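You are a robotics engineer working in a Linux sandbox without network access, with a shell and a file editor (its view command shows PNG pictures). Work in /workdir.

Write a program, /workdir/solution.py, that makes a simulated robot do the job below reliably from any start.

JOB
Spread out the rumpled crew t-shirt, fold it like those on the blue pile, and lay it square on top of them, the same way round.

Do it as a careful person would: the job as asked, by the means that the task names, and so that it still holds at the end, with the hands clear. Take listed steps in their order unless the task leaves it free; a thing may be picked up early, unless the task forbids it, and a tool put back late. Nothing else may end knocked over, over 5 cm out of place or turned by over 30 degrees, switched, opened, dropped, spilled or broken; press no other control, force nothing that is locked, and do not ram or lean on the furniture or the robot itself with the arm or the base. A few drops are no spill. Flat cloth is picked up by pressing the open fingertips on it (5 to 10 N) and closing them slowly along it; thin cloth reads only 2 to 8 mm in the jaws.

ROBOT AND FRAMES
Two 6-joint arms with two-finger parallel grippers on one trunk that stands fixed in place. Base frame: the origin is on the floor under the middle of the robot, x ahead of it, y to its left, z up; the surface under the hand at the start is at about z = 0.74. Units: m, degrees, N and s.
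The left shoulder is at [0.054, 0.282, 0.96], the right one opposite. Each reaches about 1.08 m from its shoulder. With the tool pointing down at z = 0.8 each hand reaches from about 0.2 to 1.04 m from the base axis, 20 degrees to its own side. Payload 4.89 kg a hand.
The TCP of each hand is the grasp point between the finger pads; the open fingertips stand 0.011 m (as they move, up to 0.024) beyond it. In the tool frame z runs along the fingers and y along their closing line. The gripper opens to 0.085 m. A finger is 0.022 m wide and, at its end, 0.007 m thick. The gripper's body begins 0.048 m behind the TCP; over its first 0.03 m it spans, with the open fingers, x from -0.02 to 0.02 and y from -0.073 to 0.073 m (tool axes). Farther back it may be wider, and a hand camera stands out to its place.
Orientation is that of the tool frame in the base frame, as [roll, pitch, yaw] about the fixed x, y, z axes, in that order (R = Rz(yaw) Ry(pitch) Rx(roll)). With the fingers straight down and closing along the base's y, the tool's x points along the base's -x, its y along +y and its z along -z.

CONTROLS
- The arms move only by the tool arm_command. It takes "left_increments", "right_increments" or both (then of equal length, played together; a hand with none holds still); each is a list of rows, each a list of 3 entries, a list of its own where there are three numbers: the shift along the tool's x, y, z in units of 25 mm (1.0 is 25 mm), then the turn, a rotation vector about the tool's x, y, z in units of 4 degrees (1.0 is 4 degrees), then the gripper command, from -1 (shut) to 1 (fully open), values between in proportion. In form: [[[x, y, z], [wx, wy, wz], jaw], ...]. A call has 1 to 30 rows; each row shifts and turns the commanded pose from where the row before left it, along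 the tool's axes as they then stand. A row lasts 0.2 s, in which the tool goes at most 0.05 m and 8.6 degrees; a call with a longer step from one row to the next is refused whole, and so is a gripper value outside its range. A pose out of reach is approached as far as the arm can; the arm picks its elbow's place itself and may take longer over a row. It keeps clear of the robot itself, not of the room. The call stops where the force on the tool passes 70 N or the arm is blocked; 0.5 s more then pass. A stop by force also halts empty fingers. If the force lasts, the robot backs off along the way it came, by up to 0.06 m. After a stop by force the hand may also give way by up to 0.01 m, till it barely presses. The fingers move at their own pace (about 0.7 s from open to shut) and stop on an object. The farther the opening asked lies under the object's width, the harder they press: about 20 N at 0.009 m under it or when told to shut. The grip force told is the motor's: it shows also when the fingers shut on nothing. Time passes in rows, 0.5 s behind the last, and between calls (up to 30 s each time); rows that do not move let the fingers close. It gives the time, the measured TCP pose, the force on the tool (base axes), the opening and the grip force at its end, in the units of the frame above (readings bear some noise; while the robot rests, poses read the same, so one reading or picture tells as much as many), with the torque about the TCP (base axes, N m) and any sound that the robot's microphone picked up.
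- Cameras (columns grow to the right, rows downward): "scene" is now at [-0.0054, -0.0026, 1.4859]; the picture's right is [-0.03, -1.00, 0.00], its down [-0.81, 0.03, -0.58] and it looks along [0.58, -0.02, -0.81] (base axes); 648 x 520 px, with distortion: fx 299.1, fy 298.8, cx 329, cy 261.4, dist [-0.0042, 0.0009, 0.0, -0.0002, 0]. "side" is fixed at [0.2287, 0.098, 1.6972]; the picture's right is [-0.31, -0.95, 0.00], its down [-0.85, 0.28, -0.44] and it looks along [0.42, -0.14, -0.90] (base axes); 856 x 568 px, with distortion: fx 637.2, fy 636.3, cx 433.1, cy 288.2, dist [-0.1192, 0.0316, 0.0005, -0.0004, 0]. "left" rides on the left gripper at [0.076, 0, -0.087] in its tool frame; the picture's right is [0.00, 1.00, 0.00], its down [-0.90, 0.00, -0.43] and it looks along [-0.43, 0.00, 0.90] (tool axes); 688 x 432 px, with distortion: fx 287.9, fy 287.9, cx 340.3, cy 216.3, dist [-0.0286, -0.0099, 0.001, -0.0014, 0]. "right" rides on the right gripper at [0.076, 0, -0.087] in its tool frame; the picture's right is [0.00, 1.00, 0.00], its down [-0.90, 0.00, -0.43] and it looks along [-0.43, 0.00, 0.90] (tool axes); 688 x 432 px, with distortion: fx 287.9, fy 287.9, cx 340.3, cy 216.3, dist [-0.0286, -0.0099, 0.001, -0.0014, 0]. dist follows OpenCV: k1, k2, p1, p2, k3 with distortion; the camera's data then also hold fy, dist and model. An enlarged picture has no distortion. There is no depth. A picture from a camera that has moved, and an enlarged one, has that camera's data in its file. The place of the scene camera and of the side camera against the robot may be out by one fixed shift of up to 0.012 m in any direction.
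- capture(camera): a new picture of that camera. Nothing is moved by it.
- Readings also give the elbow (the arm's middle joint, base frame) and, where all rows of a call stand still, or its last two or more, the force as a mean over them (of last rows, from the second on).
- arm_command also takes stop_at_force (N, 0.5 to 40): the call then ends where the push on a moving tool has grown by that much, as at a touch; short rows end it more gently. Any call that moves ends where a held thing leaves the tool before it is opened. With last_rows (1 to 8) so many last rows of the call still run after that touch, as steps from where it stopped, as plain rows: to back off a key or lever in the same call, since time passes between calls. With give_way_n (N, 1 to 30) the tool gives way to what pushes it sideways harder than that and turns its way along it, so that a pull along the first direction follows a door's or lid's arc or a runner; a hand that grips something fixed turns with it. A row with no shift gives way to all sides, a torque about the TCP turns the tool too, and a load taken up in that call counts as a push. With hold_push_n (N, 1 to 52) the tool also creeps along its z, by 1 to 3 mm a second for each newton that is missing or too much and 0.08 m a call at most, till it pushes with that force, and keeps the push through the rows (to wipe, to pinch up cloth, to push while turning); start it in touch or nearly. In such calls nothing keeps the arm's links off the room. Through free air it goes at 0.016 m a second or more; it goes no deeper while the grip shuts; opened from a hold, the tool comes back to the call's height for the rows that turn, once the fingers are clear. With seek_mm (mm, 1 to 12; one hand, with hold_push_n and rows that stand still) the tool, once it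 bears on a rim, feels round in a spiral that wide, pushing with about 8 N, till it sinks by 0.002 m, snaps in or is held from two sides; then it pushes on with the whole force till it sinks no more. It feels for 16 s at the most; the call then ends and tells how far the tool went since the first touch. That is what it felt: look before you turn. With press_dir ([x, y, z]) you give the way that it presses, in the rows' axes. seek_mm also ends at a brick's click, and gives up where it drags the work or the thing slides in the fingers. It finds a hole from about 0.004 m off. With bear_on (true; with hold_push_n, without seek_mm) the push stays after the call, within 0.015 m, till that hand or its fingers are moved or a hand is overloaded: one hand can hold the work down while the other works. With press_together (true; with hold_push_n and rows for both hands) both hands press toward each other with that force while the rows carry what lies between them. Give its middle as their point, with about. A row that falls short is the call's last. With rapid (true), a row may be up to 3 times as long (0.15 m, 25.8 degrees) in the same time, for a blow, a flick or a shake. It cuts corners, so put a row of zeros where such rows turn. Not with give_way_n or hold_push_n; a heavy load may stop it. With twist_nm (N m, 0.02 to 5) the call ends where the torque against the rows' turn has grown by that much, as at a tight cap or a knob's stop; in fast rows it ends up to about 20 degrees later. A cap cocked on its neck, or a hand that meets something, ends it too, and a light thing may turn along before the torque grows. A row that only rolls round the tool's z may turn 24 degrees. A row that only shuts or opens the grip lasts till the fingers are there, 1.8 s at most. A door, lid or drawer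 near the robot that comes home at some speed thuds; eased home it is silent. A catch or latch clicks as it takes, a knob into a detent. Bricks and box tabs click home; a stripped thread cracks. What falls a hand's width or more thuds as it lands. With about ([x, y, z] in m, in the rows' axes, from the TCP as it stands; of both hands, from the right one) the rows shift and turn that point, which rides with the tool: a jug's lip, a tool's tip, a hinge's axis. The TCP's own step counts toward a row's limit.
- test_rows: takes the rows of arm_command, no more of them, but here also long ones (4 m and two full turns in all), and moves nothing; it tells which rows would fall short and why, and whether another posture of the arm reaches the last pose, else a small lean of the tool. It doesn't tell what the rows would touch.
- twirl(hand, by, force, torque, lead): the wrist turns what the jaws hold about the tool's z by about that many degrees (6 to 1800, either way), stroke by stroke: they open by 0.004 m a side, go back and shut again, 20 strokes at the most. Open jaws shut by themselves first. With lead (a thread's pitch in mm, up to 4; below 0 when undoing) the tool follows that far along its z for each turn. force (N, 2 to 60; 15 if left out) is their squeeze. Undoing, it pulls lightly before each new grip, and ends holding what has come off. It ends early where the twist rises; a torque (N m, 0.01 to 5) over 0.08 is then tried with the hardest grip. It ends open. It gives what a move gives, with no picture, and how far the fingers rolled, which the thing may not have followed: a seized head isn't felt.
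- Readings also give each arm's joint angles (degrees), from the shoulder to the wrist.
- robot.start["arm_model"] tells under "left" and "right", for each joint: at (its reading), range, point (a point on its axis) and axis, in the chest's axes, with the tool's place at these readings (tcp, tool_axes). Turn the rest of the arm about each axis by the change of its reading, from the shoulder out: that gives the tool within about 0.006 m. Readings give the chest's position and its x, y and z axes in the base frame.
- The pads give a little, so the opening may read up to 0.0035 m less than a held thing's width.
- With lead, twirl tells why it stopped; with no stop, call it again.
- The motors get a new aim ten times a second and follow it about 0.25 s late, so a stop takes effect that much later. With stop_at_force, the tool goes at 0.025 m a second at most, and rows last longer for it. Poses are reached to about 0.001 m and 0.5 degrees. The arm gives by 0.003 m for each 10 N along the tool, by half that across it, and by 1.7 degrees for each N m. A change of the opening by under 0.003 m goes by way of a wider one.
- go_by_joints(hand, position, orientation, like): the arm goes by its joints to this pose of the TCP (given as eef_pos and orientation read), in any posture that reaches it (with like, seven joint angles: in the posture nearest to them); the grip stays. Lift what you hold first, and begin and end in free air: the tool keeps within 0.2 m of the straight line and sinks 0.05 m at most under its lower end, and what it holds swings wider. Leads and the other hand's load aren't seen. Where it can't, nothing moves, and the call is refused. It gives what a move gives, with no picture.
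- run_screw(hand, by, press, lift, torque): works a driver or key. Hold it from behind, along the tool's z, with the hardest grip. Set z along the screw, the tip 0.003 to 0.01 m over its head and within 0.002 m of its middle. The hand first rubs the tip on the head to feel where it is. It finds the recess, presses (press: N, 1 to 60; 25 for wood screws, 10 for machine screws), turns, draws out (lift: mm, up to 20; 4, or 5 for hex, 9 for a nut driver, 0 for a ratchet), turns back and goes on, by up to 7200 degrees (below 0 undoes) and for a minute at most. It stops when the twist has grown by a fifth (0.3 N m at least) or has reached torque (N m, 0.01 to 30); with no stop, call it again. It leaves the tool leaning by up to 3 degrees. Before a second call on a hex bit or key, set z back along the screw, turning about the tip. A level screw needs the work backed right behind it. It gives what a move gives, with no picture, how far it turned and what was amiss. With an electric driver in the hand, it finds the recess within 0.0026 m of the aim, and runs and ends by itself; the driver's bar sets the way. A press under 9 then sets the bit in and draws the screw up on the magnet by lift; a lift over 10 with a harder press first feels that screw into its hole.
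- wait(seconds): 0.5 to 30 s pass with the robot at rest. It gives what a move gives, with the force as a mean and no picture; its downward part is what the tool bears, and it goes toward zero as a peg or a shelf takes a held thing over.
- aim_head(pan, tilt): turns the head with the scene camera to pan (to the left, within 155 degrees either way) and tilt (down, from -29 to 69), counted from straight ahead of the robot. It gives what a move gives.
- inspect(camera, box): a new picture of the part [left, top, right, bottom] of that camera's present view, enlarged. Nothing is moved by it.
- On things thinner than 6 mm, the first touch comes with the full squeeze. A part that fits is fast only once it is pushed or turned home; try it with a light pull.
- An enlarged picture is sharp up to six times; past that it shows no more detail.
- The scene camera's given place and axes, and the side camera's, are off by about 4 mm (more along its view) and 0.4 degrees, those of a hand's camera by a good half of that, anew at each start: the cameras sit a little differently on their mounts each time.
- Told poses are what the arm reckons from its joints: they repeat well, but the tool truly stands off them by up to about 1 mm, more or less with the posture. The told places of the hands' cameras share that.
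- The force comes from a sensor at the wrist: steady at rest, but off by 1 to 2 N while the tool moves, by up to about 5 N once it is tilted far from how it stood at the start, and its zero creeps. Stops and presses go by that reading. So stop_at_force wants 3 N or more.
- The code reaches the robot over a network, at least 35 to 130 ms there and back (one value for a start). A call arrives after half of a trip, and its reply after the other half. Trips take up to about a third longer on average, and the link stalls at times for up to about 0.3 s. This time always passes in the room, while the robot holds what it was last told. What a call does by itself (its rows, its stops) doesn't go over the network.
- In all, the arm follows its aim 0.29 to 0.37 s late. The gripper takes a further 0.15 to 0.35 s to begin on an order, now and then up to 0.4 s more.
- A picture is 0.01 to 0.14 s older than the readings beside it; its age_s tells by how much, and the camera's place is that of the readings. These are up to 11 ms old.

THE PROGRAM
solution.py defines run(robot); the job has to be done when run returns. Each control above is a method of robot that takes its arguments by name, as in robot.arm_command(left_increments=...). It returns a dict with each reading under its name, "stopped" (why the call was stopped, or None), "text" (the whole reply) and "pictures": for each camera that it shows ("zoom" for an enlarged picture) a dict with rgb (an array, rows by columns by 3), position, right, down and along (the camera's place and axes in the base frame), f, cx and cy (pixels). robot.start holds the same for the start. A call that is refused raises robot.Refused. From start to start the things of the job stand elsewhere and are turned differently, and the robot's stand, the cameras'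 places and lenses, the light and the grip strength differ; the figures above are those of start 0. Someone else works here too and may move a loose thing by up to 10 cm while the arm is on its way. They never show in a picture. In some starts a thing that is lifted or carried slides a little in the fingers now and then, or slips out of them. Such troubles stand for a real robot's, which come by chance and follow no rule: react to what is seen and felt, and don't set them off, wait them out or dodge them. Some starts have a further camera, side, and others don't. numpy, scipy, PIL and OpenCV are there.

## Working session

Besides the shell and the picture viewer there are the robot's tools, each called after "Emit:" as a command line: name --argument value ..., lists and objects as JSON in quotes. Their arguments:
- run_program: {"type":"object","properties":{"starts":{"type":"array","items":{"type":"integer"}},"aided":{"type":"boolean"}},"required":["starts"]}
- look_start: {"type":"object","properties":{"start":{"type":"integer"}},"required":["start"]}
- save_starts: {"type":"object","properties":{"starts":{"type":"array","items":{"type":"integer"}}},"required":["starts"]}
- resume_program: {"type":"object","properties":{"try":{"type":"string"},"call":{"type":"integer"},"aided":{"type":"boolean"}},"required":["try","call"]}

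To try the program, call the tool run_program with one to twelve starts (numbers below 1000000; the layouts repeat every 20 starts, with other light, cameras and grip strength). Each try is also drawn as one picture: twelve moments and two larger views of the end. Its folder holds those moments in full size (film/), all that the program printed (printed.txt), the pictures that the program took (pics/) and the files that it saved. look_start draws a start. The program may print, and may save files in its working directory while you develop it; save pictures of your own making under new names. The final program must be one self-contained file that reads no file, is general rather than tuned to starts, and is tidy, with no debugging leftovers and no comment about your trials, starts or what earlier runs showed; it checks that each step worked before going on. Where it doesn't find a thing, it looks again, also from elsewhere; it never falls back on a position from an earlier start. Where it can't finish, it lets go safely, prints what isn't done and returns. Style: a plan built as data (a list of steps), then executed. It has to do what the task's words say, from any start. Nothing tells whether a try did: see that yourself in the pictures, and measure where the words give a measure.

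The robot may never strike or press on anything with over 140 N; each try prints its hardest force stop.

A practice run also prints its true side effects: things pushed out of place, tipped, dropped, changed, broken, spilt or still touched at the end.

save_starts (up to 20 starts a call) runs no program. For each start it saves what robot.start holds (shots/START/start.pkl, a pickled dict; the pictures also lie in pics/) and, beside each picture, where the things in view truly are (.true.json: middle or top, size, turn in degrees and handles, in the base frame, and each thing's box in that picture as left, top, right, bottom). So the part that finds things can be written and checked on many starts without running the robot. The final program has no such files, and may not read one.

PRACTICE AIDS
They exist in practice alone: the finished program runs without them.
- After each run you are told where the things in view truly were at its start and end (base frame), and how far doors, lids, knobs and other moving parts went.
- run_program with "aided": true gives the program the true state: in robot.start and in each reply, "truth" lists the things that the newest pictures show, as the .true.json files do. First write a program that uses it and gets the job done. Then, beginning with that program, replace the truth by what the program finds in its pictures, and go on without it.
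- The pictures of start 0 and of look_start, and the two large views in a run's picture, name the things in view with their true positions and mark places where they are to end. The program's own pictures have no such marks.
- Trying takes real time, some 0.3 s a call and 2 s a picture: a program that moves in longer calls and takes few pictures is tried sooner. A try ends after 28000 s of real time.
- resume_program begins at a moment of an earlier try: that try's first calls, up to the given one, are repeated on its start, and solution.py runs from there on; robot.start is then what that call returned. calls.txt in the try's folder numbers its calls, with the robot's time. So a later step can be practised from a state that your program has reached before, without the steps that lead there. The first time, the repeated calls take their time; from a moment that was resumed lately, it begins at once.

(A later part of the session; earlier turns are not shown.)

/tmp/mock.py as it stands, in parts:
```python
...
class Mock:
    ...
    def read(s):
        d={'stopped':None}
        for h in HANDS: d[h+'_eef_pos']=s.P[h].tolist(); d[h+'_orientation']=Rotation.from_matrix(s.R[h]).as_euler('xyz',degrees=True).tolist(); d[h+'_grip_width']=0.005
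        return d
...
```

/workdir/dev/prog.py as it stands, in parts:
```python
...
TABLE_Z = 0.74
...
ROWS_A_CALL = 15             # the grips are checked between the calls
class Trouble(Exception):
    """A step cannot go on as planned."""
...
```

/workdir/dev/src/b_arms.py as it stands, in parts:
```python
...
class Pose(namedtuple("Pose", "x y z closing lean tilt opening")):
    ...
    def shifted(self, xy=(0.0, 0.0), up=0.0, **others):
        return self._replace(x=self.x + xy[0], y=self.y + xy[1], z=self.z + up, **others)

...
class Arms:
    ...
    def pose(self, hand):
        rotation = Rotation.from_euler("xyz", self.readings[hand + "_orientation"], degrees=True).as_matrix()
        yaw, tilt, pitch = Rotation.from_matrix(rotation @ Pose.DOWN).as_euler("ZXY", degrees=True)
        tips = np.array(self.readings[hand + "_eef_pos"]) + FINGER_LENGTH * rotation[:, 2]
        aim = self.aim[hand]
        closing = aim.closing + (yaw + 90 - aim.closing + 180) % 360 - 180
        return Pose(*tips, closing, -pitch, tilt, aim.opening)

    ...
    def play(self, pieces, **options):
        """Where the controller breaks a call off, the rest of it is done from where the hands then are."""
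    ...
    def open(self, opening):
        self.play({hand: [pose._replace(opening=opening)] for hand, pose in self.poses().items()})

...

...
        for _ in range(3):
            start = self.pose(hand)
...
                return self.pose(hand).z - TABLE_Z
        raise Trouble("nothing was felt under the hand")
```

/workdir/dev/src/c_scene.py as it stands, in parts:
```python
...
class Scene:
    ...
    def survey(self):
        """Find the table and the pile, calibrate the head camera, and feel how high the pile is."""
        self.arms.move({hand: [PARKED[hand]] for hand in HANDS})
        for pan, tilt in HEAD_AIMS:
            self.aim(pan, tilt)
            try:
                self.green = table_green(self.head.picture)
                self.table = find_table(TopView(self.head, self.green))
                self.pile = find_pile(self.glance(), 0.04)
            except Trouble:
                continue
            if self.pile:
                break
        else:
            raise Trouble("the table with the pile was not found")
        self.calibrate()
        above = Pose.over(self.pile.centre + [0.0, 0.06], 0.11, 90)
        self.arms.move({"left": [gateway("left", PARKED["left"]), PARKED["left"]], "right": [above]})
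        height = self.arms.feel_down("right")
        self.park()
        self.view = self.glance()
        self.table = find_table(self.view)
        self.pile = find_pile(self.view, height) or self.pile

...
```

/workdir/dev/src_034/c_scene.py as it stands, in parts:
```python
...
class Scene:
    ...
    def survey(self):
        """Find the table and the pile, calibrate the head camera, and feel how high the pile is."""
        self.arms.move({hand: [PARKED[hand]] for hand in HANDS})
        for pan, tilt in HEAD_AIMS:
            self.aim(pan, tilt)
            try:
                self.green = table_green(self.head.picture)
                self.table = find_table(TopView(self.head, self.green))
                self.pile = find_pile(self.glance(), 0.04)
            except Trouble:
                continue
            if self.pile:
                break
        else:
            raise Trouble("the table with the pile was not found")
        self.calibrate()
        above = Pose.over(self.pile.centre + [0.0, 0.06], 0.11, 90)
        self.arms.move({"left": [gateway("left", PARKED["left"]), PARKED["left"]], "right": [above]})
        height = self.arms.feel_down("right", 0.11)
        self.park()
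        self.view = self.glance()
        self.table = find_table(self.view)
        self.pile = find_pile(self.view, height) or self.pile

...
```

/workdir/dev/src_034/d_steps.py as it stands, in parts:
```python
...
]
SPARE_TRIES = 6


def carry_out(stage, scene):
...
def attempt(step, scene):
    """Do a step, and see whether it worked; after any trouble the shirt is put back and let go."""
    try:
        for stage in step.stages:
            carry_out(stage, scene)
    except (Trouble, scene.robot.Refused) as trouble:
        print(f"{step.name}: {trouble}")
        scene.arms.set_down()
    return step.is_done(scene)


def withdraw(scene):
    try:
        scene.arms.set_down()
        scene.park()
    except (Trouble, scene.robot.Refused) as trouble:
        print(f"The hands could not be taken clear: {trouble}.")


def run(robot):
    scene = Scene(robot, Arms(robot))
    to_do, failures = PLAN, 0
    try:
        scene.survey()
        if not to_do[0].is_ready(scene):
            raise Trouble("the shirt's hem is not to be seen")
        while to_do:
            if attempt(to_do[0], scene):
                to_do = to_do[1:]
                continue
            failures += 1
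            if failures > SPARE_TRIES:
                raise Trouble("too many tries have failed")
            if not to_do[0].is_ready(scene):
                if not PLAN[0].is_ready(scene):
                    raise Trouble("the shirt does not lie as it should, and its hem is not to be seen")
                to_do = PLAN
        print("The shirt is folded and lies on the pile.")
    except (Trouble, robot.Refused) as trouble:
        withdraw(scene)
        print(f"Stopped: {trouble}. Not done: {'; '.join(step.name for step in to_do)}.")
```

Emit:
run_program --starts '[210,122,30,110,209,202]' --aided true

```text
start 210: the program ran to its end; ended at 78 s after 50 calls; force stops 0; side effects: none; picture: runs/035_start210/film.png
truly, at the start (base frame, m): blue t-shirt middle [0.555, 0.019, 0.754], its own corners (two of the hem, then the upper outer ends) [[0.825, -0.131, 0.746], [0.744, 0.256, 0.741], [0.39, 0.257, 0.746], [0.456, -0.2, 0.745]], the middle of its top edge [0.435, 0.02, 0.776], 44% lying open; folded blue t-shirt middle [0.532, -0.419, 0.769], turned -89.0 degrees; folded blue t-shirt middle [0.549, -0.414, 0.749], turned -91.0 degrees
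truly, at the end (base frame, m): blue t-shirt middle [0.555, 0.019, 0.754], its own corners (two of the hem, then the upper outer ends) [[0.825, -0.131, 0.746], [0.744, 0.256, 0.741], [0.39, 0.257, 0.746], [0.456, -0.2, 0.745]], the middle of its top edge [0.435, 0.02, 0.776], 44% lying open; folded blue t-shirt middle [0.532, -0.419, 0.769], turned -89.0 degrees; folded blue t-shirt middle [0.549, -0.414, 0.749], turned -91.0 degrees; white wiping cloth middle [0.554, 0.527, 0.758], its own corners [[0.595, 0.443, 0.741], [0.518, 0.48, 0.741], [0.507, 0.528, 0.741], [0.589, 0.658, 0.741]], 30% lying open
0.0025:38.1/1 0.0025:38.8/0 0.0025:39.5/-0 0.0025:39.5/0 0.004:37.4/3 0.004:37.9/2 0.004:38.7/0 0.004:39.0/-1 0.02:37.1/3 0.02:38.0/1 0.02:39.3/-1 0.02:39.3/-1

start 122: the program ran to its end; ended at 79 s after 50 calls; force stops 0; side effects: none; picture: runs/035_start122/film.png
truly, at the start (base frame, m): blue t-shirt middle [0.54, -0.017, 0.754], its own corners (two of the hem, then the upper outer ends) [[0.773, -0.219, 0.746], [0.774, 0.175, 0.741], [0.428, 0.249, 0.747], [0.398, -0.211, 0.744]], the middle of its top edge [0.423, 0.008, 0.776], 44% lying open; folded blue t-shirt middle [0.582, -0.469, 0.769], turned -89.0 degrees; folded blue t-shirt middle [0.599, -0.464, 0.749], turned -91.0 degrees
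truly, at the end (base frame, m): blue t-shirt middle [0.54, -0.017, 0.754], its own corners (two of the hem, then the upper outer ends) [[0.773, -0.219, 0.746], [0.774, 0.175, 0.741], [0.428, 0.249, 0.747], [0.398, -0.211, 0.744]], the middle of its top edge [0.423, 0.008, 0.776], 44% lying open; folded blue t-shirt middle [0.582, -0.469, 0.769], turned -89.0 degrees; folded blue t-shirt middle [0.599, -0.464, 0.749], turned -91.0 degrees; white wiping cloth middle [0.604, 0.477, 0.758], its own corners [[0.645, 0.393, 0.741], [0.568, 0.43, 0.741], [0.557, 0.477, 0.741], [0.64, 0.607, 0.741]], 30% lying open; orange wiping cloth middle [0.365, 0.504, 0.755], its own corners [[0.321, 0.383, 0.75], [0.359, 0.461, 0.741], [0.43, 0.607, 0.741], [0.46, 0.485, 0.741]], 32% lying open
0.0025:38.8/0 0.0025:38.9/-0 0.0025:38.9/0 0.0025:39.3/0 0.004:38.4/1 0.004:38.9/-0 0.004:39.0/0 0.004:39.1/0 0.02:37.0/3 0.02:37.3/2 0.02:37.8/1 0.02:38.8/-0

start 30: the program ran to its end; ended at 80 s after 50 calls; force stops 0; side effects: none; picture: runs/035_start30/film.png
truly, at the start (base frame, m): blue t-shirt middle [0.555, 0.019, 0.754], its own corners (two of the hem, then the upper outer ends) [[0.825, -0.131, 0.746], [0.744, 0.256, 0.741], [0.39, 0.257, 0.746], [0.456, -0.2, 0.745]], the middle of its top edge [0.435, 0.02, 0.776], 44% lying open; folded blue t-shirt middle [0.532, -0.419, 0.769], turned -89.0 degrees; folded blue t-shirt middle [0.549, -0.414, 0.749], turned -91.0 degrees; white wiping cloth middle [0.554, 0.527, 0.758], its own corners [[0.595, 0.443, 0.741], [0.518, 0.48, 0.741], [0.507, 0.528, 0.741], [0.589, 0.658, 0.741]], 30% lying open
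truly, at the end (base frame, m): blue t-shirt middle [0.555, 0.019, 0.754], its own corners (two of the hem, then the upper outer ends) [[0.825, -0.131, 0.746], [0.744, 0.256, 0.741], [0.39, 0.257, 0.746], [0.456, -0.2, 0.745]], the middle of its top edge [0.435, 0.02, 0.776], 44% lying open; folded blue t-shirt middle [0.532, -0.419, 0.769], turned -89.0 degrees; folded blue t-shirt middle [0.549, -0.414, 0.749], turned -91.0 degrees; white wiping cloth middle [0.554, 0.527, 0.758], its own corners [[0.595, 0.443, 0.741], [0.518, 0.48, 0.741], [0.507, 0.528, 0.741], [0.589, 0.658, 0.741]], 30% lying open
0.0025:38.7/1 0.0025:39.4/0 0.0025:39.6/0 0.0025:39.7/0 0.004:39.2/-0 0.004:39.3/1 0.004:39.4/0 0.004:39.6/-0 0.02:37.1/4 0.02:37.3/3 0.02:38.1/1 0.02:38.3/1

start 110: the program ran to its end; ended at 84 s after 50 calls; force stops 1, the hardest at 70 N; side effects: none; picture: runs/035_start110/film.png
truly, at the start (base frame, m): blue t-shirt middle [0.555, 0.019, 0.754], its own corners (two of the hem, then the upper outer ends) [[0.825, -0.131, 0.746], [0.744, 0.255, 0.741], [0.39, 0.256, 0.746], [0.456, -0.201, 0.745]], the middle of its top edge [0.435, 0.019, 0.776], 44% lying open; folded blue t-shirt middle [0.532, -0.419, 0.769], turned -89.0 degrees; folded blue t-shirt middle [0.549, -0.414, 0.749], turned -91.0 degrees; white wiping cloth middle [0.554, 0.527, 0.758], its own corners [[0.595, 0.443, 0.741], [0.518, 0.48, 0.741], [0.507, 0.527, 0.741], [0.59, 0.657, 0.741]], 30% lying open
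truly, at the end (base frame, m): blue t-shirt middle [0.555, 0.019, 0.754], its own corners (two of the hem, then the upper outer ends) [[0.825, -0.131, 0.746], [0.744, 0.255, 0.741], [0.39, 0.256, 0.746], [0.456, -0.201, 0.745]], the middle of its top edge [0.435, 0.019, 0.776], 44% lying open; folded blue t-shirt middle [0.532, -0.419, 0.769], turned -89.0 degrees; folded blue t-shirt middle [0.549, -0.414, 0.749], turned -91.0 degrees; white wiping cloth middle [0.554, 0.527, 0.758], its own corners [[0.595, 0.443, 0.741], [0.518, 0.48, 0.741], [0.507, 0.527, 0.741], [0.59, 0.657, 0.741]], 30% lying open
0.0025:40.0/0 0.0025:40.2/0 0.0025:40.3/1 0.0025:40.4/1 0.004:38.1/3 0.004:39.8/1 0.004:39.9/0 0.004:40.1/0 0.02:37.6/6! 0.02:38.3/4 0.02:38.6/3 0.02:39.2/-0

start 209: the program ran to its end; ended at 79 s after 50 calls; force stops 0; side effects: none; picture: runs/035_start209/film.png
truly, at the start (base frame, m): blue t-shirt middle [0.532, 0.036, 0.754], its own corners (two of the hem, then the upper outer ends) [[0.779, -0.148, 0.746], [0.751, 0.245, 0.741], [0.4, 0.294, 0.746], [0.406, -0.167, 0.745]], the middle of its top edge [0.413, 0.053, 0.776], 44% lying open; folded blue t-shirt middle [0.532, -0.419, 0.769], turned -89.0 degrees; folded blue t-shirt middle [0.549, -0.414, 0.749], turned -91.0 degrees; white wiping cloth middle [0.554, 0.527, 0.758], its own corners [[0.595, 0.443, 0.741], [0.518, 0.48, 0.741], [0.507, 0.527, 0.741], [0.59, 0.657, 0.741]], 30% lying open
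truly, at the end (base frame, m): blue t-shirt middle [0.532, 0.036, 0.754], its own corners (two of the hem, then the upper outer ends) [[0.779, -0.148, 0.746], [0.751, 0.245, 0.741], [0.4, 0.294, 0.746], [0.406, -0.167, 0.745]], the middle of its top edge [0.413, 0.053, 0.776], 44% lying open; folded blue t-shirt middle [0.532, -0.419, 0.769], turned -89.0 degrees; folded blue t-shirt middle [0.549, -0.414, 0.749], turned -91.0 degrees; white wiping cloth middle [0.554, 0.527, 0.758], its own corners [[0.595, 0.443, 0.741], [0.518, 0.48, 0.741], [0.507, 0.527, 0.741], [0.59, 0.657, 0.741]], 30% lying open
0.0025:39.2/0 0.0025:39.3/0 0.0025:39.5/0 0.0025:39.6/-0 0.004:38.3/2 0.004:39.0/1 0.004:39.2/0 0.004:39.3/0 0.02:37.1/4 0.02:39.1/-0 0.02:39.4/-0 0.02:39.4/-0

start 202: the program ran to its end; ended at 83 s after 50 calls; force stops 0; side effects: none; picture: runs/035_start202/film.png
truly, at the start (base frame, m): blue t-shirt middle [0.54, -0.017, 0.754], its own corners (two of the hem, then the upper outer ends) [[0.773, -0.219, 0.746], [0.774, 0.175, 0.741], [0.428, 0.25, 0.747], [0.398, -0.211, 0.744]], the middle of its top edge [0.423, 0.009, 0.776], 44% lying open; folded blue t-shirt middle [0.582, -0.469, 0.769], turned -89.0 degrees; folded blue t-shirt middle [0.599, -0.464, 0.749], turned -91.0 degrees
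truly, at the end (base frame, m): blue t-shirt middle [0.54, -0.017, 0.754], its own corners (two of the hem, then the upper outer ends) [[0.773, -0.219, 0.746], [0.774, 0.175, 0.741], [0.428, 0.25, 0.747], [0.398, -0.211, 0.744]], the middle of its top edge [0.423, 0.009, 0.776], 44% lying open; folded blue t-shirt middle [0.582, -0.469, 0.769], turned -89.0 degrees; folded blue t-shirt middle [0.599, -0.464, 0.749], turned -91.0 degrees; white wiping cloth middle [0.604, 0.477, 0.758], its own corners [[0.645, 0.393, 0.741], [0.568, 0.43, 0.741], [0.557, 0.478, 0.741], [0.639, 0.608, 0.741]], 30% lying open; orange wiping cloth middle [0.365, 0.504, 0.755], its own corners [[0.321, 0.383, 0.75], [0.359, 0.462, 0.741], [0.43, 0.607, 0.741], [0.46, 0.485, 0.741]], 32% lying open
0.0025:39.2/1 0.0025:39.4/1 0.0025:39.7/0 0.0025:39.7/1 0.004:39.3/0 0.004:39.3/1 0.004:39.3/1 0.004:39.9/-0 0.02:37.3/3 0.02:37.5/4 0.02:37.7/4 0.02:38.9/1
```

```bash
cd /workdir/dev; python - <<'E'
p='src/b_arms.py'; s=open(p).read()
a=s.index('    def feel_down(')
s=s[:a]+'''    def feel_down(self, hand):
        """Lower the hand slowly until it touches; gives the height of its tips above the table."""
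        for _ in range(3):
            start = self.pose(hand)
            if self.play({hand: [start.shifted(up=-0.0025 * (k + 1)) for k in range(ROWS_A_CALL)]}, stop_at_force=4):
                return self.pose(hand).z - TABLE_Z
        raise Trouble("nothing was felt under the hand")
'''
open(p,'w').write(s)
p='src/c_scene.py'; s=open(p).read()
s=s.replace('feel_down("right", 0.11)','feel_down("right")'); open(p,'w').write(s)
E
./build.sh; tail -14 ../runs/019_start30/log.txt | cut -c1-190; tail -8 ../runs/019_start30/calls.txt; grep -n "n=2[0-9]" ../runs/019_start20/log.txt | tail -6 | cut -c1-150
```

```text
60 [107.6|1098] n=3 L [0.709 0.4   0.839] F=[ 0.1  0.5 -0.3] w=21.9 R [ 0.78  -0.082  0.839] F=[ 0.5 -0.1 -0.7] w=21.9 
61 [111.2|1101] n=13 L [0.619 0.419 1.103] F=[ 0.5 -0.6 -0.6] w=0.0 R [ 0.6   -0.36   1.102] F=[ 0.3 -0.1 -0.5] w=0.0 
62 glance 11
== fold_hem_up from call 62
64 [116.8|1108] n=19 L [0.814 0.405 0.838] F=[ 0.4 -0.5  0.9] w=50.0 R [0.597 0.386 0.826] F=[ 0.2  1.  -0.8] w=50.3 
65 glance 12
66 [119.0|1123] n=2 L [0.814 0.405 0.774] F=[ 0.1 -0.2  0.6] w=50.0 R [0.597 0.408 0.768] F=[ 0.4  0.9 -0.4] w=50.3 
67 [120.7|1146] n=5 L [0.814 0.405 0.766] F=[0.1 0.  1. ] w=50.0 R [0.597 0.412 0.766] F=[ 0.6 -0.4  5.3] w=50.8 
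68 [122.6|1176] n=2 L [0.813 0.405 0.767] F=[-2.1  0.5  6. ] w=3.2 R [0.598 0.411 0.768] F=[2.6 0.6 8.2] w=3.2 
69 glance 13
70 [127.0|1263] n=24 L [0.788 0.028 0.943] F=[ 0.5  2.9 -0.1] w=3.2 R [0.579 0.019 0.942] F=[ 0.5  0.7 -1.3] w=3.2 stopped in row 19 (right hand): the force on the tool passed its limit at 7
71 [129.8|1412] n=17 L [0.805 0.264 0.954] F=[-1.  -0.2 -0.5] w=3.2 R [0.591 0.259 0.948] F=[ 0.5  0.8 -0.6] w=3.2 stopped in row 12 (right hand): the force on the tool passed its limit at 7
72 [131.3|1481] n=1 L [0.805 0.263 0.955] F=[-0.6 -0.1 -0.1] w=35.2 R [0.592 0.259 0.949] F=[ 0.3  1.5 -0.7] w=35.2 
73 [132.4|1528] n=16 L [0.793 0.273 0.955] F=[-0.3 -0.5 -0.4] w=35.2 R [0.593 0.223 0.949] F=[ 0.9  0.6 -1.4] w=0.0 stopped in row 4 (right hand): the force on the tool passed its limit at 7
66 119.0 s arm_command
67 120.7 s arm_command
68 122.6 s arm_command
69 122.7 s inspect
70 127.0 s arm_command
71 129.8 s arm_command
72 131.3 s arm_command
73 132.4 s arm_command
38:45 [83.9|833] n=27 L [0.293 0.401 1.238] F=[ 0.3 -1.1 -1.2] w=4.1 R [ 0.296 -0.212  1.242] F=[ 1.2  0.2 -0.4] w=3.5 
39:46 [89.9|913] n=26 L [0.81  0.398 0.782] F=[-0.4 -0.3 -0.4] w=4.3 R [ 0.808 -0.21   0.781] F=[ 0.1 -0.4  0.2] w=3.5 
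51:58 [110.9|1080] n=24 L [0.658 0.404 0.776] F=[-0.7 -0.3  0.2] w=2.4 R [ 0.746 -0.084  0.776] F=[-0.4  0.2  1.3] w=1.9 
63:70 [132.7|1271] n=24 L [ 0.791 -0.125  0.783] F=[-2.  -0.4 -0.1] w=4.3 R [ 0.589 -0.153  0.781] F=[2.2 2.9 4.6] w=5.9 
69:76 [145.9|1333] n=25 L [0.546 0.09  0.833] F=[ 0.  -0.3 -0.3] w=59.9 R [0.763 0.074 0.831] F=[ 1.7 -0.9  0.7] w=60.5 
76:83 [157.7|1557] n=23 L [ 0.532 -0.164  1.176] F=[-0.3  0.2  0.1] w=7.3 R [ 0.674 -0.329  1.175] F=[ 1.5 -0.8 -0.4] w=6.7 
```

View /workdir/runs/019_start30/film.png

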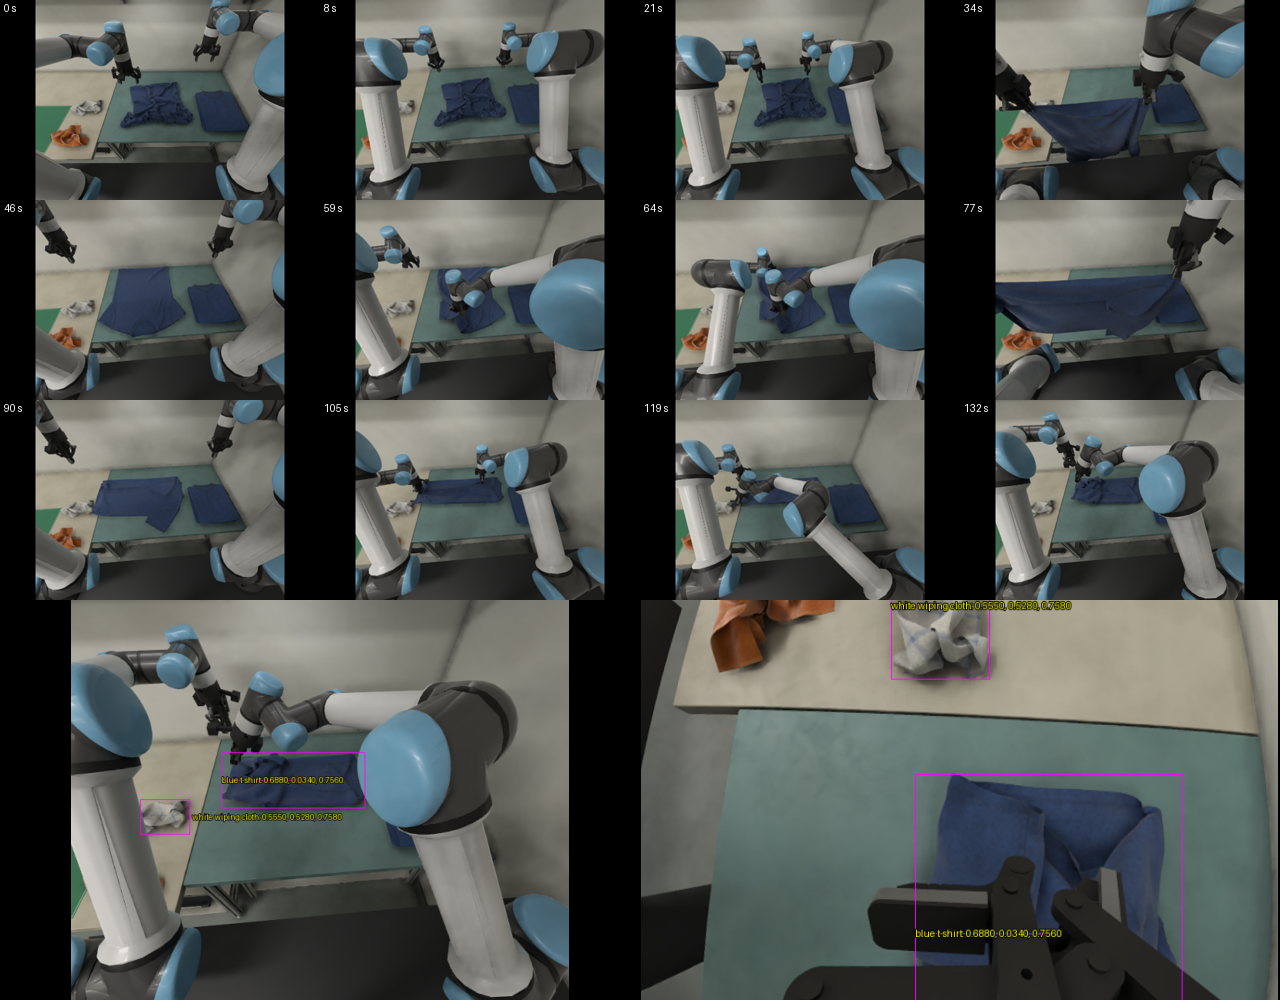

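```bash
cd /workdir/dev; python - <<'E'
p='src/d_steps.py'; s=open(p).read()
def rep(a,b):
    global s
    assert s.count(a)==1,(a,s.count(a)); s=s.replace(a,b)
rep('''SPARE_TRIES = 6
''','''SPARE_TRIES = 6
MISHAPS = (Trouble, ValueError)      # the latter comes from an outline that cannot be measured
''')
rep('''    except (Trouble, scene.robot.Refused) as trouble:
        print(f"{step.name}''','''    except (*MISHAPS, scene.robot.Refused) as trouble:
        print(f"{step.name}''')
rep('''    except (Trouble, robot.Refused) as trouble:''','''    except (*MISHAPS, robot.Refused) as trouble:''')
rep('''def withdraw(scene):
''','''def withdraw(scene):
    """Let go of the shirt and take the hands clear."""
''')
open(p,'w').write(s)
E
./build.sh; python /tmp/mock.py; awk 'length>120' ../solution.py; grep -n -i -E "open\(|pickle|truth|debug|trial|start[0-9]" ../solution.py; sed -n '/^# -* the plan/,$p' ../solution.py; sed -n '/    def command/,/    def pinch/p' ../solution.py; cp -r src src_036; md5sum ../solution.py
```

```text
breaks 216 gave up 4 worst deviation 0.0016503209085022036 calls without breaks 4
443:    def open(self, opening):
455:        self.open(0.035)
599:        scene.arms.open(self.opening)
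# ---------------------------------------------------------------- the plan

Step = namedtuple("Step", "name is_ready stages is_done")

PLAN = [
    Step("spread the shirt out", shows_hem, (grip_hem, lay_flat), is_spread),
    Step("fold the first side", is_spread, (grip_shoulder, grip_crease_at_hem, turn_over), has_first_side_folded),
    Step("fold the second side", has_first_side_folded, (fold_second_side,), has_both_sides_folded),
    Step("fold the hem up", has_both_sides_folded, (fold_hem_up,), is_halved),
    Step("lay the shirt square on the pile", is_halved, (grip_spine, lift_packet, lay_on_pile), is_stacked),
]
SPARE_TRIES = 6
MISHAPS = (Trouble, ValueError)      # the latter comes from an outline that cannot be measured


def carry_out(stage, scene):
    """A stage offers lists of actions, the gentlest first; the first that the arms can reach is done."""
    for actions in stage(scene):
        if scene.arms.can([action.ways for action in actions if isinstance(action, Move)]):
            for action in actions:
                action.perform(scene)
            return
    raise Trouble("the shirt is out of the arms' reach")


def attempt(step, scene):
    """Do a step, and see whether it worked; after any trouble the shirt is put back and let go."""
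    try:
        for stage in step.stages:
            carry_out(stage, scene)
    except (*MISHAPS, scene.robot.Refused) as trouble:
        print(f"{step.name}: {trouble}")
        scene.arms.set_down()
    return step.is_done(scene)


def withdraw(scene):
    """Let go of the shirt and take the hands clear."""
    try:
        scene.arms.set_down()
        scene.park()
    except (Trouble, scene.robot.Refused) as trouble:
        print(f"The hands could not be taken clear: {trouble}.")


def run(robot):
    scene = Scene(robot, Arms(robot))
    to_do, failures = PLAN, 0
    try:
        scene.survey()
        if not to_do[0].is_ready(scene):
            raise Trouble("the shirt's hem is not to be seen")
        while to_do:
            if attempt(to_do[0], scene):
                to_do = to_do[1:]
                continue
            failures += 1
            if failures > SPARE_TRIES:
                raise Trouble("too many tries have failed")
            if not to_do[0].is_ready(scene):
                if not PLAN[0].is_ready(scene):
                    raise Trouble("the shirt does not lie as it should, and its hem is not to be seen")
                to_do = PLAN
        print("The shirt is folded and lies on the pile.")
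    except (*MISHAPS, robot.Refused) as trouble:
        withdraw(scene)
        print(f"Stopped: {trouble}. Not done: {'; '.join(step.name for step in to_do)}.")
    def command(self, pieces, **options):
        """One call; gives how many of its rows were done, and the reason why it ended early, if it did."""
        start, carrying = self.poses(), any(map(self.holds, HANDS))
        increments = {hand + "_increments": rows(start[hand], poses) for hand, poses in pieces.items()}
        try:
            self.readings = self.robot.arm_command(**increments, **options)
            short = [value for name, value in self.readings.items() if "out of reach" in name]
            stopped = self.readings["stopped"] or (short and f"out of reach at {short[0]}")
        except self.robot.Refused as refusal:
            self.readings, stopped = self.robot.wait(seconds=0.5), refusal
        passed = [{**start, **dict(zip(pieces, poses))} for poses in zip(*pieces.values())]
        if stopped:
            now = self.poses()
            gaps = [sum(gap(poses[hand], now[hand]) for hand in pieces) for poses in passed]
            passed = passed[:np.argmin(gaps) + 1]
        self.aim = passed[-1]
        self.trail = self.trail + [start] + passed if carrying else []
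        return len(passed), stopped

    def play(self, pieces, **options):
        """Where the controller breaks a call off, the rest of it is done from where the hands then are."""
        for _ in range(4):
            done, stopped = self.command(pieces, **options)
            if not isinstance(stopped, self.robot.Refused):
                return stopped
            pieces = divide(self.poses(), {hand: poses[done - 1:] for hand, poses in pieces.items()}, 0.049, 8.4)
        raise Trouble(f"the arms do not obey: {stopped}")

    def move(self, ways, stride=0.045, holding=()):
        pieces = divide(self.poses(), ways, stride, 7.8)
        count = len(next(iter(pieces.values())))
        for part in np.array_split(np.arange(count), np.ceil(count / ROWS_A_CALL)):
            stopped = self.play({hand: [poses[k] for k in part] for hand, poses in pieces.items()})
            for hand in holding:
                if not self.holds(hand):
                    raise Trouble(f"the cloth slipped out of the {hand} hand")
            if stopped:
                raise Trouble(f"the arms stopped: {stopped}")

    def pinch(self, hands):
865a3fefb2ad47804fe9eb60f8f0b557  ../solution.py
```

Emit:
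run_program --starts '[206,208,212,215,216,217,218,219,223,230,222,233]'

```text
start 206: the program ran to its end; ended at 200 s after 105 calls; force stops 0; side effects: none; picture: runs/036_start206/film.png
truly, at the start (base frame, m): blue t-shirt middle [0.556, 0.034, 0.754], its own corners (two of the hem, then the upper outer ends) [[0.787, -0.171, 0.746], [0.793, 0.223, 0.741], [0.448, 0.303, 0.746], [0.411, -0.157, 0.745]], the middle of its top edge [0.439, 0.062, 0.776], 44% lying open; folded blue t-shirt middle [0.532, -0.419, 0.769], turned -89.0 degrees; folded blue t-shirt middle [0.549, -0.414, 0.749], turned -91.0 degrees; white wiping cloth middle [0.554, 0.527, 0.758], its own corners [[0.595, 0.443, 0.741], [0.518, 0.48, 0.741], [0.507, 0.527, 0.741], [0.59, 0.657, 0.741]], 30% lying open
truly, at the end (base frame, m): blue t-shirt middle [0.509, -0.415, 0.793], its own corners (two of the hem, then the upper outer ends) [[0.65, -0.375, 0.8], [0.656, -0.486, 0.783], [0.578, -0.376, 0.808], [0.57, -0.45, 0.795]], the middle of its top edge [0.701, -0.41, 0.781], 29% lying open; folded blue t-shirt middle [0.531, -0.419, 0.769], turned -89.0 degrees; folded blue t-shirt middle [0.549, -0.414, 0.749], turned -91.0 degrees; white wiping cloth middle [0.555, 0.528, 0.758], its own corners [[0.593, 0.443, 0.741], [0.518, 0.476, 0.742], [0.507, 0.527, 0.741], [0.59, 0.658, 0.741]], 30% lying open
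The shirt is folded and lies on the pile.

start 208: the program ran to its end; ended at 188 s after 108 calls; force stops 0; side effects: none; picture: runs/036_start208/film.png
truly, at the start (base frame, m): blue t-shirt middle [0.629, -0.023, 0.754], its own corners (two of the hem, then the upper outer ends) [[0.879, -0.206, 0.746], [0.846, 0.188, 0.741], [0.497, 0.233, 0.746], [0.504, -0.227, 0.745]], the middle of its top edge [0.511, -0.008, 0.776], 44% lying open; folded blue t-shirt middle [0.632, -0.419, 0.769], turned -89.0 degrees; folded blue t-shirt middle [0.649, -0.414, 0.749], turned -91.0 degrees; white wiping cloth middle [0.654, 0.527, 0.758], its own corners [[0.695, 0.443, 0.741], [0.618, 0.48, 0.741], [0.607, 0.527, 0.741], [0.69, 0.657, 0.741]], 30% lying open
truly, at the end (base frame, m): blue t-shirt middle [0.607, -0.412, 0.793], its own corners (two of the hem, then the upper outer ends) [[0.761, -0.365, 0.792], [0.729, -0.494, 0.788], [0.678, -0.374, 0.798], [0.671, -0.446, 0.79]], the middle of its top edge [0.801, -0.407, 0.781], 30% lying open; folded blue t-shirt middle [0.631, -0.419, 0.769], turned -89.0 degrees; folded blue t-shirt middle [0.649, -0.414, 0.749], turned -91.0 degrees; white wiping cloth middle [0.654, 0.527, 0.758], its own corners [[0.695, 0.443, 0.741], [0.618, 0.48, 0.741], [0.607, 0.527, 0.741], [0.69, 0.657, 0.741]], 30% lying open; orange wiping cloth middle [0.415, 0.554, 0.755], its own corners [[0.371, 0.433, 0.75], [0.409, 0.511, 0.741], [0.48, 0.657, 0.741], [0.51, 0.535, 0.741]], 32% lying open
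The shirt is folded and lies on the pile.

start 212: the program ran to its end; ended at 187 s after 106 calls; force stops 0; side effects: none; picture: runs/036_start212/film.png
truly, at the start (base frame, m): blue t-shirt middle [0.579, -0.073, 0.754], its own corners (two of the hem, then the upper outer ends) [[0.829, -0.256, 0.746], [0.796, 0.138, 0.741], [0.447, 0.183, 0.746], [0.454, -0.277, 0.745]], the middle of its top edge [0.461, -0.058, 0.776], 44% lying open; folded blue t-shirt middle [0.582, -0.469, 0.769], turned -89.0 degrees; folded blue t-shirt middle [0.599, -0.464, 0.749], turned -91.0 degrees
truly, at the end (base frame, m): blue t-shirt middle [0.558, -0.468, 0.792], its own corners (two of the hem, then the upper outer ends) [[0.694, -0.405, 0.791], [0.671, -0.554, 0.791], [0.645, -0.459, 0.793], [0.633, -0.499, 0.788]], the middle of its top edge [0.761, -0.468, 0.781], 31% lying open; folded blue t-shirt middle [0.581, -0.469, 0.769], turned -89.0 degrees; white wiping cloth middle [0.604, 0.477, 0.758], its own corners [[0.644, 0.393, 0.741], [0.568, 0.43, 0.741], [0.557, 0.477, 0.741], [0.64, 0.608, 0.741]], 30% lying open; folded blue t-shirt middle [0.599, -0.464, 0.749], turned -91.0 degrees; orange wiping cloth middle [0.365, 0.504, 0.755], its own corners [[0.321, 0.383, 0.75], [0.359, 0.461, 0.741], [0.43, 0.607, 0.741], [0.46, 0.485, 0.741]], 32% lying open
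The shirt is folded and lies on the pile.

start 215: the program ran to its end; ended at 185 s after 106 calls; force stops 0; side effects: none; picture: runs/036_start215/film.png
truly, at the start (base frame, m): blue t-shirt middle [0.627, 0.008, 0.754], its own corners (two of the hem, then the upper outer ends) [[0.874, -0.176, 0.746], [0.846, 0.217, 0.741], [0.495, 0.266, 0.747], [0.5, -0.196, 0.745]], the middle of its top edge [0.508, 0.025, 0.776], 44% lying open; folded blue t-shirt middle [0.582, -0.419, 0.769], turned -89.0 degrees; folded blue t-shirt middle [0.599, -0.414, 0.749], turned -91.0 degrees
truly, at the end (base frame, m): blue t-shirt middle [0.555, -0.42, 0.792], its own corners (two of the hem, then the upper outer ends) [[0.716, -0.343, 0.784], [0.673, -0.521, 0.781], [0.62, -0.375, 0.798], [0.619, -0.469, 0.786]], the middle of its top edge [0.751, -0.418, 0.781], 30% lying open; folded blue t-shirt middle [0.581, -0.419, 0.769], turned -89.0 degrees; folded blue t-shirt middle [0.599, -0.414, 0.749], turned -91.0 degrees; white wiping cloth middle [0.604, 0.527, 0.758], its own corners [[0.645, 0.443, 0.741], [0.568, 0.48, 0.741], [0.557, 0.527, 0.741], [0.64, 0.657, 0.741]], 30% lying open
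The shirt is folded and lies on the pile.

start 216: the program ran to its end; ended at 187 s after 105 calls; force stops 0; side effects: none; picture: runs/036_start216/film.png
truly, at the start (base frame, m): blue t-shirt middle [0.513, 0.057, 0.754], its own corners (two of the hem, then the upper outer ends) [[0.739, -0.153, 0.746], [0.754, 0.241, 0.741], [0.411, 0.327, 0.746], [0.364, -0.132, 0.745]], the middle of its top edge [0.397, 0.086, 0.776], 44% lying open; folded blue t-shirt middle [0.532, -0.419, 0.769], turned -89.0 degrees; folded blue t-shirt middle [0.549, -0.414, 0.749], turned -91.0 degrees; white wiping cloth middle [0.554, 0.527, 0.758], its own corners [[0.595, 0.443, 0.741], [0.518, 0.48, 0.741], [0.507, 0.528, 0.741], [0.589, 0.658, 0.741]], 30% lying open
truly, at the end (base frame, m): blue t-shirt middle [0.513, -0.42, 0.793], its own corners (two of the hem, then the upper outer ends) [[0.646, -0.378, 0.802], [0.629, -0.532, 0.796], [0.592, -0.387, 0.797], [0.589, -0.453, 0.785]], the middle of its top edge [0.707, -0.42, 0.781], 31% lying open; folded blue t-shirt middle [0.532, -0.419, 0.769], turned -89.0 degrees; folded blue t-shirt middle [0.549, -0.414, 0.749], turned -91.0 degrees; white wiping cloth middle [0.554, 0.528, 0.758], its own corners [[0.593, 0.445, 0.741], [0.516, 0.477, 0.742], [0.507, 0.528, 0.741], [0.59, 0.658, 0.741]], 30% lying open
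The shirt is folded and lies on the pile.

start 217: the program ran to its end; ended at 184 s after 105 calls; force stops 0; side effects: none; picture: runs/036_start217/film.png
truly, at the start (base frame, m): blue t-shirt middle [0.524, 0.003, 0.754], its own corners (two of the hem, then the upper outer ends) [[0.774, -0.179, 0.746], [0.741, 0.214, 0.741], [0.391, 0.259, 0.746], [0.4, -0.202, 0.745]], the middle of its top edge [0.405, 0.018, 0.776], 44% lying open; folded blue t-shirt middle [0.532, -0.419, 0.769], turned -89.0 degrees; folded blue t-shirt middle [0.549, -0.414, 0.749], turned -91.0 degrees; white wiping cloth middle [0.554, 0.527, 0.758], its own corners [[0.595, 0.443, 0.741], [0.518, 0.48, 0.741], [0.507, 0.528, 0.741], [0.589, 0.658, 0.741]], 30% lying open
truly, at the end (base frame, m): blue t-shirt middle [0.501, -0.417, 0.793], its own corners (two of the hem, then the upper outer ends) [[0.643, -0.384, 0.797], [0.642, -0.506, 0.788], [0.568, -0.37, 0.794], [0.554, -0.465, 0.789]], the middle of its top edge [0.696, -0.414, 0.781], 28% lying open; folded blue t-shirt middle [0.532, -0.419, 0.769], turned -89.0 degrees; folded blue t-shirt middle [0.549, -0.414, 0.749], turned -91.0 degrees; white wiping cloth middle [0.555, 0.528, 0.758], its own corners [[0.595, 0.443, 0.741], [0.517, 0.47, 0.742], [0.507, 0.528, 0.741], [0.59, 0.659, 0.741]], 29% lying open
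The shirt is folded and lies on the pile.

start 218: the program ran to its end; ended at 193 s after 106 calls; force stops 0; side effects: none; picture: runs/036_start218/film.png
truly, at the start (base frame, m): blue t-shirt middle [0.553, -0.003, 0.754], its own corners (two of the hem, then the upper outer ends) [[0.815, -0.167, 0.746], [0.755, 0.223, 0.741], [0.403, 0.244, 0.746], [0.443, -0.216, 0.745]], the middle of its top edge [0.434, 0.005, 0.776], 44% lying open; folded blue t-shirt middle [0.532, -0.469, 0.769], turned -89.0 degrees; folded blue t-shirt middle [0.549, -0.464, 0.749], turned -91.0 degrees; white wiping cloth middle [0.554, 0.477, 0.758], its own corners [[0.595, 0.393, 0.741], [0.518, 0.43, 0.741], [0.507, 0.478, 0.741], [0.589, 0.608, 0.741]], 30% lying open
truly, at the end (base frame, m): blue t-shirt middle [0.51, -0.47, 0.794], its own corners (two of the hem, then the upper outer ends) [[0.632, -0.383, 0.802], [0.611, -0.533, 0.781], [0.595, -0.437, 0.796], [0.573, -0.518, 0.809]], the middle of its top edge [0.708, -0.472, 0.781], 29% lying open; folded blue t-shirt middle [0.532, -0.469, 0.769], turned -89.0 degrees; white wiping cloth middle [0.554, 0.477, 0.758], its own corners [[0.595, 0.393, 0.741], [0.518, 0.43, 0.741], [0.507, 0.478, 0.741], [0.589, 0.608, 0.741]], 30% lying open; folded blue t-shirt middle [0.549, -0.464, 0.749], turned -91.0 degrees
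The shirt is folded and lies on the pile.

start 219: the program ran to its end; ended at 183 s after 105 calls; force stops 0; side effects: none; picture: runs/036_start219/film.png
truly, at the start (base frame, m): blue t-shirt middle [0.555, 0.013, 0.754], its own corners (two of the hem, then the upper outer ends) [[0.803, -0.174, 0.745], [0.773, 0.223, 0.741], [0.423, 0.27, 0.746], [0.429, -0.192, 0.745]], the middle of its top edge [0.436, 0.029, 0.776], 44% lying open; folded blue t-shirt middle [0.532, -0.419, 0.769], turned -89.0 degrees; folded blue t-shirt middle [0.549, -0.414, 0.749], turned -91.0 degrees
truly, at the end (base frame, m): blue t-shirt middle [0.515, -0.417, 0.791], its own corners (two of the hem, then the upper outer ends) [[0.641, -0.364, 0.792], [0.634, -0.58, 0.771], [0.589, -0.371, 0.798], [0.587, -0.452, 0.788]], the middle of its top edge [0.713, -0.411, 0.781], 32% lying open; folded blue t-shirt middle [0.531, -0.419, 0.769], turned -89.0 degrees; folded blue t-shirt middle [0.549, -0.414, 0.749], turned -91.0 degrees; white wiping cloth middle [0.555, 0.529, 0.758], its own corners [[0.594, 0.447, 0.741], [0.517, 0.468, 0.742], [0.507, 0.527, 0.741], [0.59, 0.66, 0.742]], 30% lying open
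The shirt is folded and lies on the pile.

start 223: the program ran to its end; ended at 195 s after 123 calls; force stops 0; side effects: none; picture: runs/036_start223/film.png
truly, at the start (base frame, m): blue t-shirt middle [0.692, 0.03, 0.754], its own corners (two of the hem, then the upper outer ends) [[0.943, -0.149, 0.746], [0.906, 0.244, 0.741], [0.555, 0.285, 0.746], [0.57, -0.176, 0.745]], the middle of its top edge [0.573, 0.044, 0.776], 44% lying open; folded blue t-shirt middle [0.732, -0.419, 0.769], turned -89.0 degrees; folded blue t-shirt middle [0.749, -0.414, 0.749], turned -91.0 degrees; orange wiping cloth middle [0.515, 0.554, 0.755], its own corners [[0.471, 0.433, 0.75], [0.509, 0.511, 0.741], [0.58, 0.657, 0.741], [0.61, 0.535, 0.741]], 32% lying open; white wiping cloth middle [0.754, 0.527, 0.758], its own corners [[0.795, 0.443, 0.741], [0.718, 0.48, 0.741], [0.707, 0.527, 0.741], [0.79, 0.657, 0.741]], 30% lying open
truly, at the end (base frame, m): blue t-shirt middle [0.705, -0.418, 0.796], its own corners (two of the hem, then the upper outer ends) [[0.831, -0.358, 0.785], [0.811, -0.465, 0.792], [0.779, -0.444, 0.787], [0.781, -0.403, 0.784]], the middle of its top edge [0.899, -0.41, 0.781], 28% lying open; folded blue t-shirt middle [0.732, -0.419, 0.769], turned -89.0 degrees; folded blue t-shirt middle [0.749, -0.414, 0.749], turned -91.0 degrees; orange wiping cloth middle [0.515, 0.554, 0.755], its own corners [[0.471, 0.433, 0.75], [0.509, 0.511, 0.741], [0.58, 0.657, 0.741], [0.61, 0.535, 0.741]], 32% lying open; white wiping cloth middle [0.754, 0.529, 0.757], its own corners [[0.793, 0.443, 0.741], [0.718, 0.484, 0.741], [0.707, 0.528, 0.741], [0.79, 0.659, 0.742]], 30% lying open
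The shirt is folded and lies on the pile.

start 230: the program ran to its end; ended at 57 s after 34 calls; force stops 2, the hardest at 434 N; side effects: none; picture: runs/036_start230/film.png
truly, at the start (base frame, m): blue t-shirt middle [0.555, 0.019, 0.754], its own corners (two of the hem, then the upper outer ends) [[0.825, -0.131, 0.746], [0.744, 0.255, 0.741], [0.39, 0.256, 0.746], [0.456, -0.201, 0.745]], the middle of its top edge [0.435, 0.019, 0.776], 44% lying open; white wiping cloth middle [0.554, 0.527, 0.758], its own corners [[0.595, 0.443, 0.741], [0.518, 0.48, 0.741], [0.507, 0.527, 0.741], [0.59, 0.657, 0.741]], 30% lying open; folded blue t-shirt middle [0.532, -0.419, 0.769], turned -89.0 degrees; folded blue t-shirt middle [0.549, -0.414, 0.749], turned -91.0 degrees
truly, at the end (base frame, m): blue t-shirt middle [0.508, 0.055, 0.757], its own corners (two of the hem, then the upper outer ends) [[0.62, -0.075, 0.744], [0.589, 0.281, 0.742], [0.362, 0.323, 0.746], [0.461, -0.205, 0.745]], the middle of its top edge [0.422, 0.038, 0.742], 33% lying open; folded blue t-shirt middle [0.532, -0.419, 0.769], turned -89.0 degrees; folded blue t-shirt middle [0.549, -0.414, 0.749], turned -91.0 degrees; white wiping cloth middle [0.554, 0.527, 0.758], its own corners [[0.595, 0.443, 0.741], [0.518, 0.48, 0.741], [0.507, 0.527, 0.741], [0.59, 0.657, 0.741]], 30% lying open
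spread the shirt out: the cloth slipped out of the left hand
while setting the shirt down, the arms stopped: stopped in row 2 (left hand): the force on the tool passed its limit at 70 N (the readings are from after the stop); the commanded pose is now the measured one
Stopped: the shirt does not lie as it should, and its hem is not to be seen. Not done: spread the shirt out; fold the first side; fold the second side; fold the hem up; lay the shirt square on the pile.

start 222: the program ran to its end; ended at 193 s after 105 calls; force stops 0; side effects: none; picture: runs/036_start222/film.png
truly, at the start (base frame, m): blue t-shirt middle [0.54, -0.017, 0.754], its own corners (two of the hem, then the upper outer ends) [[0.773, -0.219, 0.746], [0.774, 0.175, 0.741], [0.428, 0.249, 0.747], [0.398, -0.211, 0.744]], the middle of its top edge [0.423, 0.008, 0.776], 44% lying open; folded blue t-shirt middle [0.582, -0.469, 0.769], turned -89.0 degrees; folded blue t-shirt middle [0.599, -0.464, 0.749], turned -91.0 degrees; white wiping cloth middle [0.604, 0.477, 0.758], its own corners [[0.645, 0.393, 0.741], [0.568, 0.43, 0.741], [0.557, 0.477, 0.741], [0.64, 0.607, 0.741]], 30% lying open
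truly, at the end (base frame, m): blue t-shirt middle [0.557, -0.473, 0.794], its own corners (two of the hem, then the upper outer ends) [[0.689, -0.41, 0.801], [0.683, -0.528, 0.79], [0.647, -0.445, 0.806], [0.61, -0.5, 0.79]], the middle of its top edge [0.744, -0.454, 0.781], 29% lying open; folded blue t-shirt middle [0.581, -0.469, 0.769], turned -89.0 degrees; white wiping cloth middle [0.604, 0.477, 0.758], its own corners [[0.645, 0.393, 0.741], [0.568, 0.43, 0.741], [0.557, 0.477, 0.741], [0.64, 0.607, 0.741]], 30% lying open; folded blue t-shirt middle [0.599, -0.464, 0.749], turned -91.0 degrees; orange wiping cloth middle [0.365, 0.504, 0.755], its own corners [[0.321, 0.383, 0.75], [0.359, 0.461, 0.741], [0.43, 0.607, 0.741], [0.46, 0.485, 0.741]], 32% lying open
The shirt is folded and lies on the pile.

start 233: the program ran to its end; ended at 187 s after 106 calls; force stops 0; side effects: none; picture: runs/036_start233/film.png
truly, at the start (base frame, m): blue t-shirt middle [0.529, -0.073, 0.754], its own corners (two of the hem, then the upper outer ends) [[0.779, -0.256, 0.746], [0.746, 0.138, 0.741], [0.397, 0.183, 0.746], [0.404, -0.277, 0.745]], the middle of its top edge [0.411, -0.058, 0.776], 44% lying open; folded blue t-shirt middle [0.532, -0.469, 0.769], turned -89.0 degrees; folded blue t-shirt middle [0.549, -0.464, 0.749], turned -91.0 degrees; white wiping cloth middle [0.554, 0.477, 0.758], its own corners [[0.595, 0.393, 0.741], [0.518, 0.43, 0.741], [0.507, 0.477, 0.741], [0.59, 0.607, 0.741]], 30% lying open
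truly, at the end (base frame, m): blue t-shirt middle [0.504, -0.468, 0.794], its own corners (two of the hem, then the upper outer ends) [[0.636, -0.419, 0.795], [0.65, -0.529, 0.781], [0.586, -0.435, 0.803], [0.553, -0.514, 0.795]], the middle of its top edge [0.698, -0.458, 0.781], 28% lying open; white wiping cloth middle [0.554, 0.477, 0.758], its own corners [[0.595, 0.393, 0.741], [0.518, 0.43, 0.741], [0.507, 0.477, 0.741], [0.59, 0.607, 0.741]], 30% lying open; folded blue t-shirt middle [0.531, -0.469, 0.769], turned -89.0 degrees; folded blue t-shirt middle [0.549, -0.464, 0.749], turned -91.0 degrees
The shirt is folded and lies on the pile.
```

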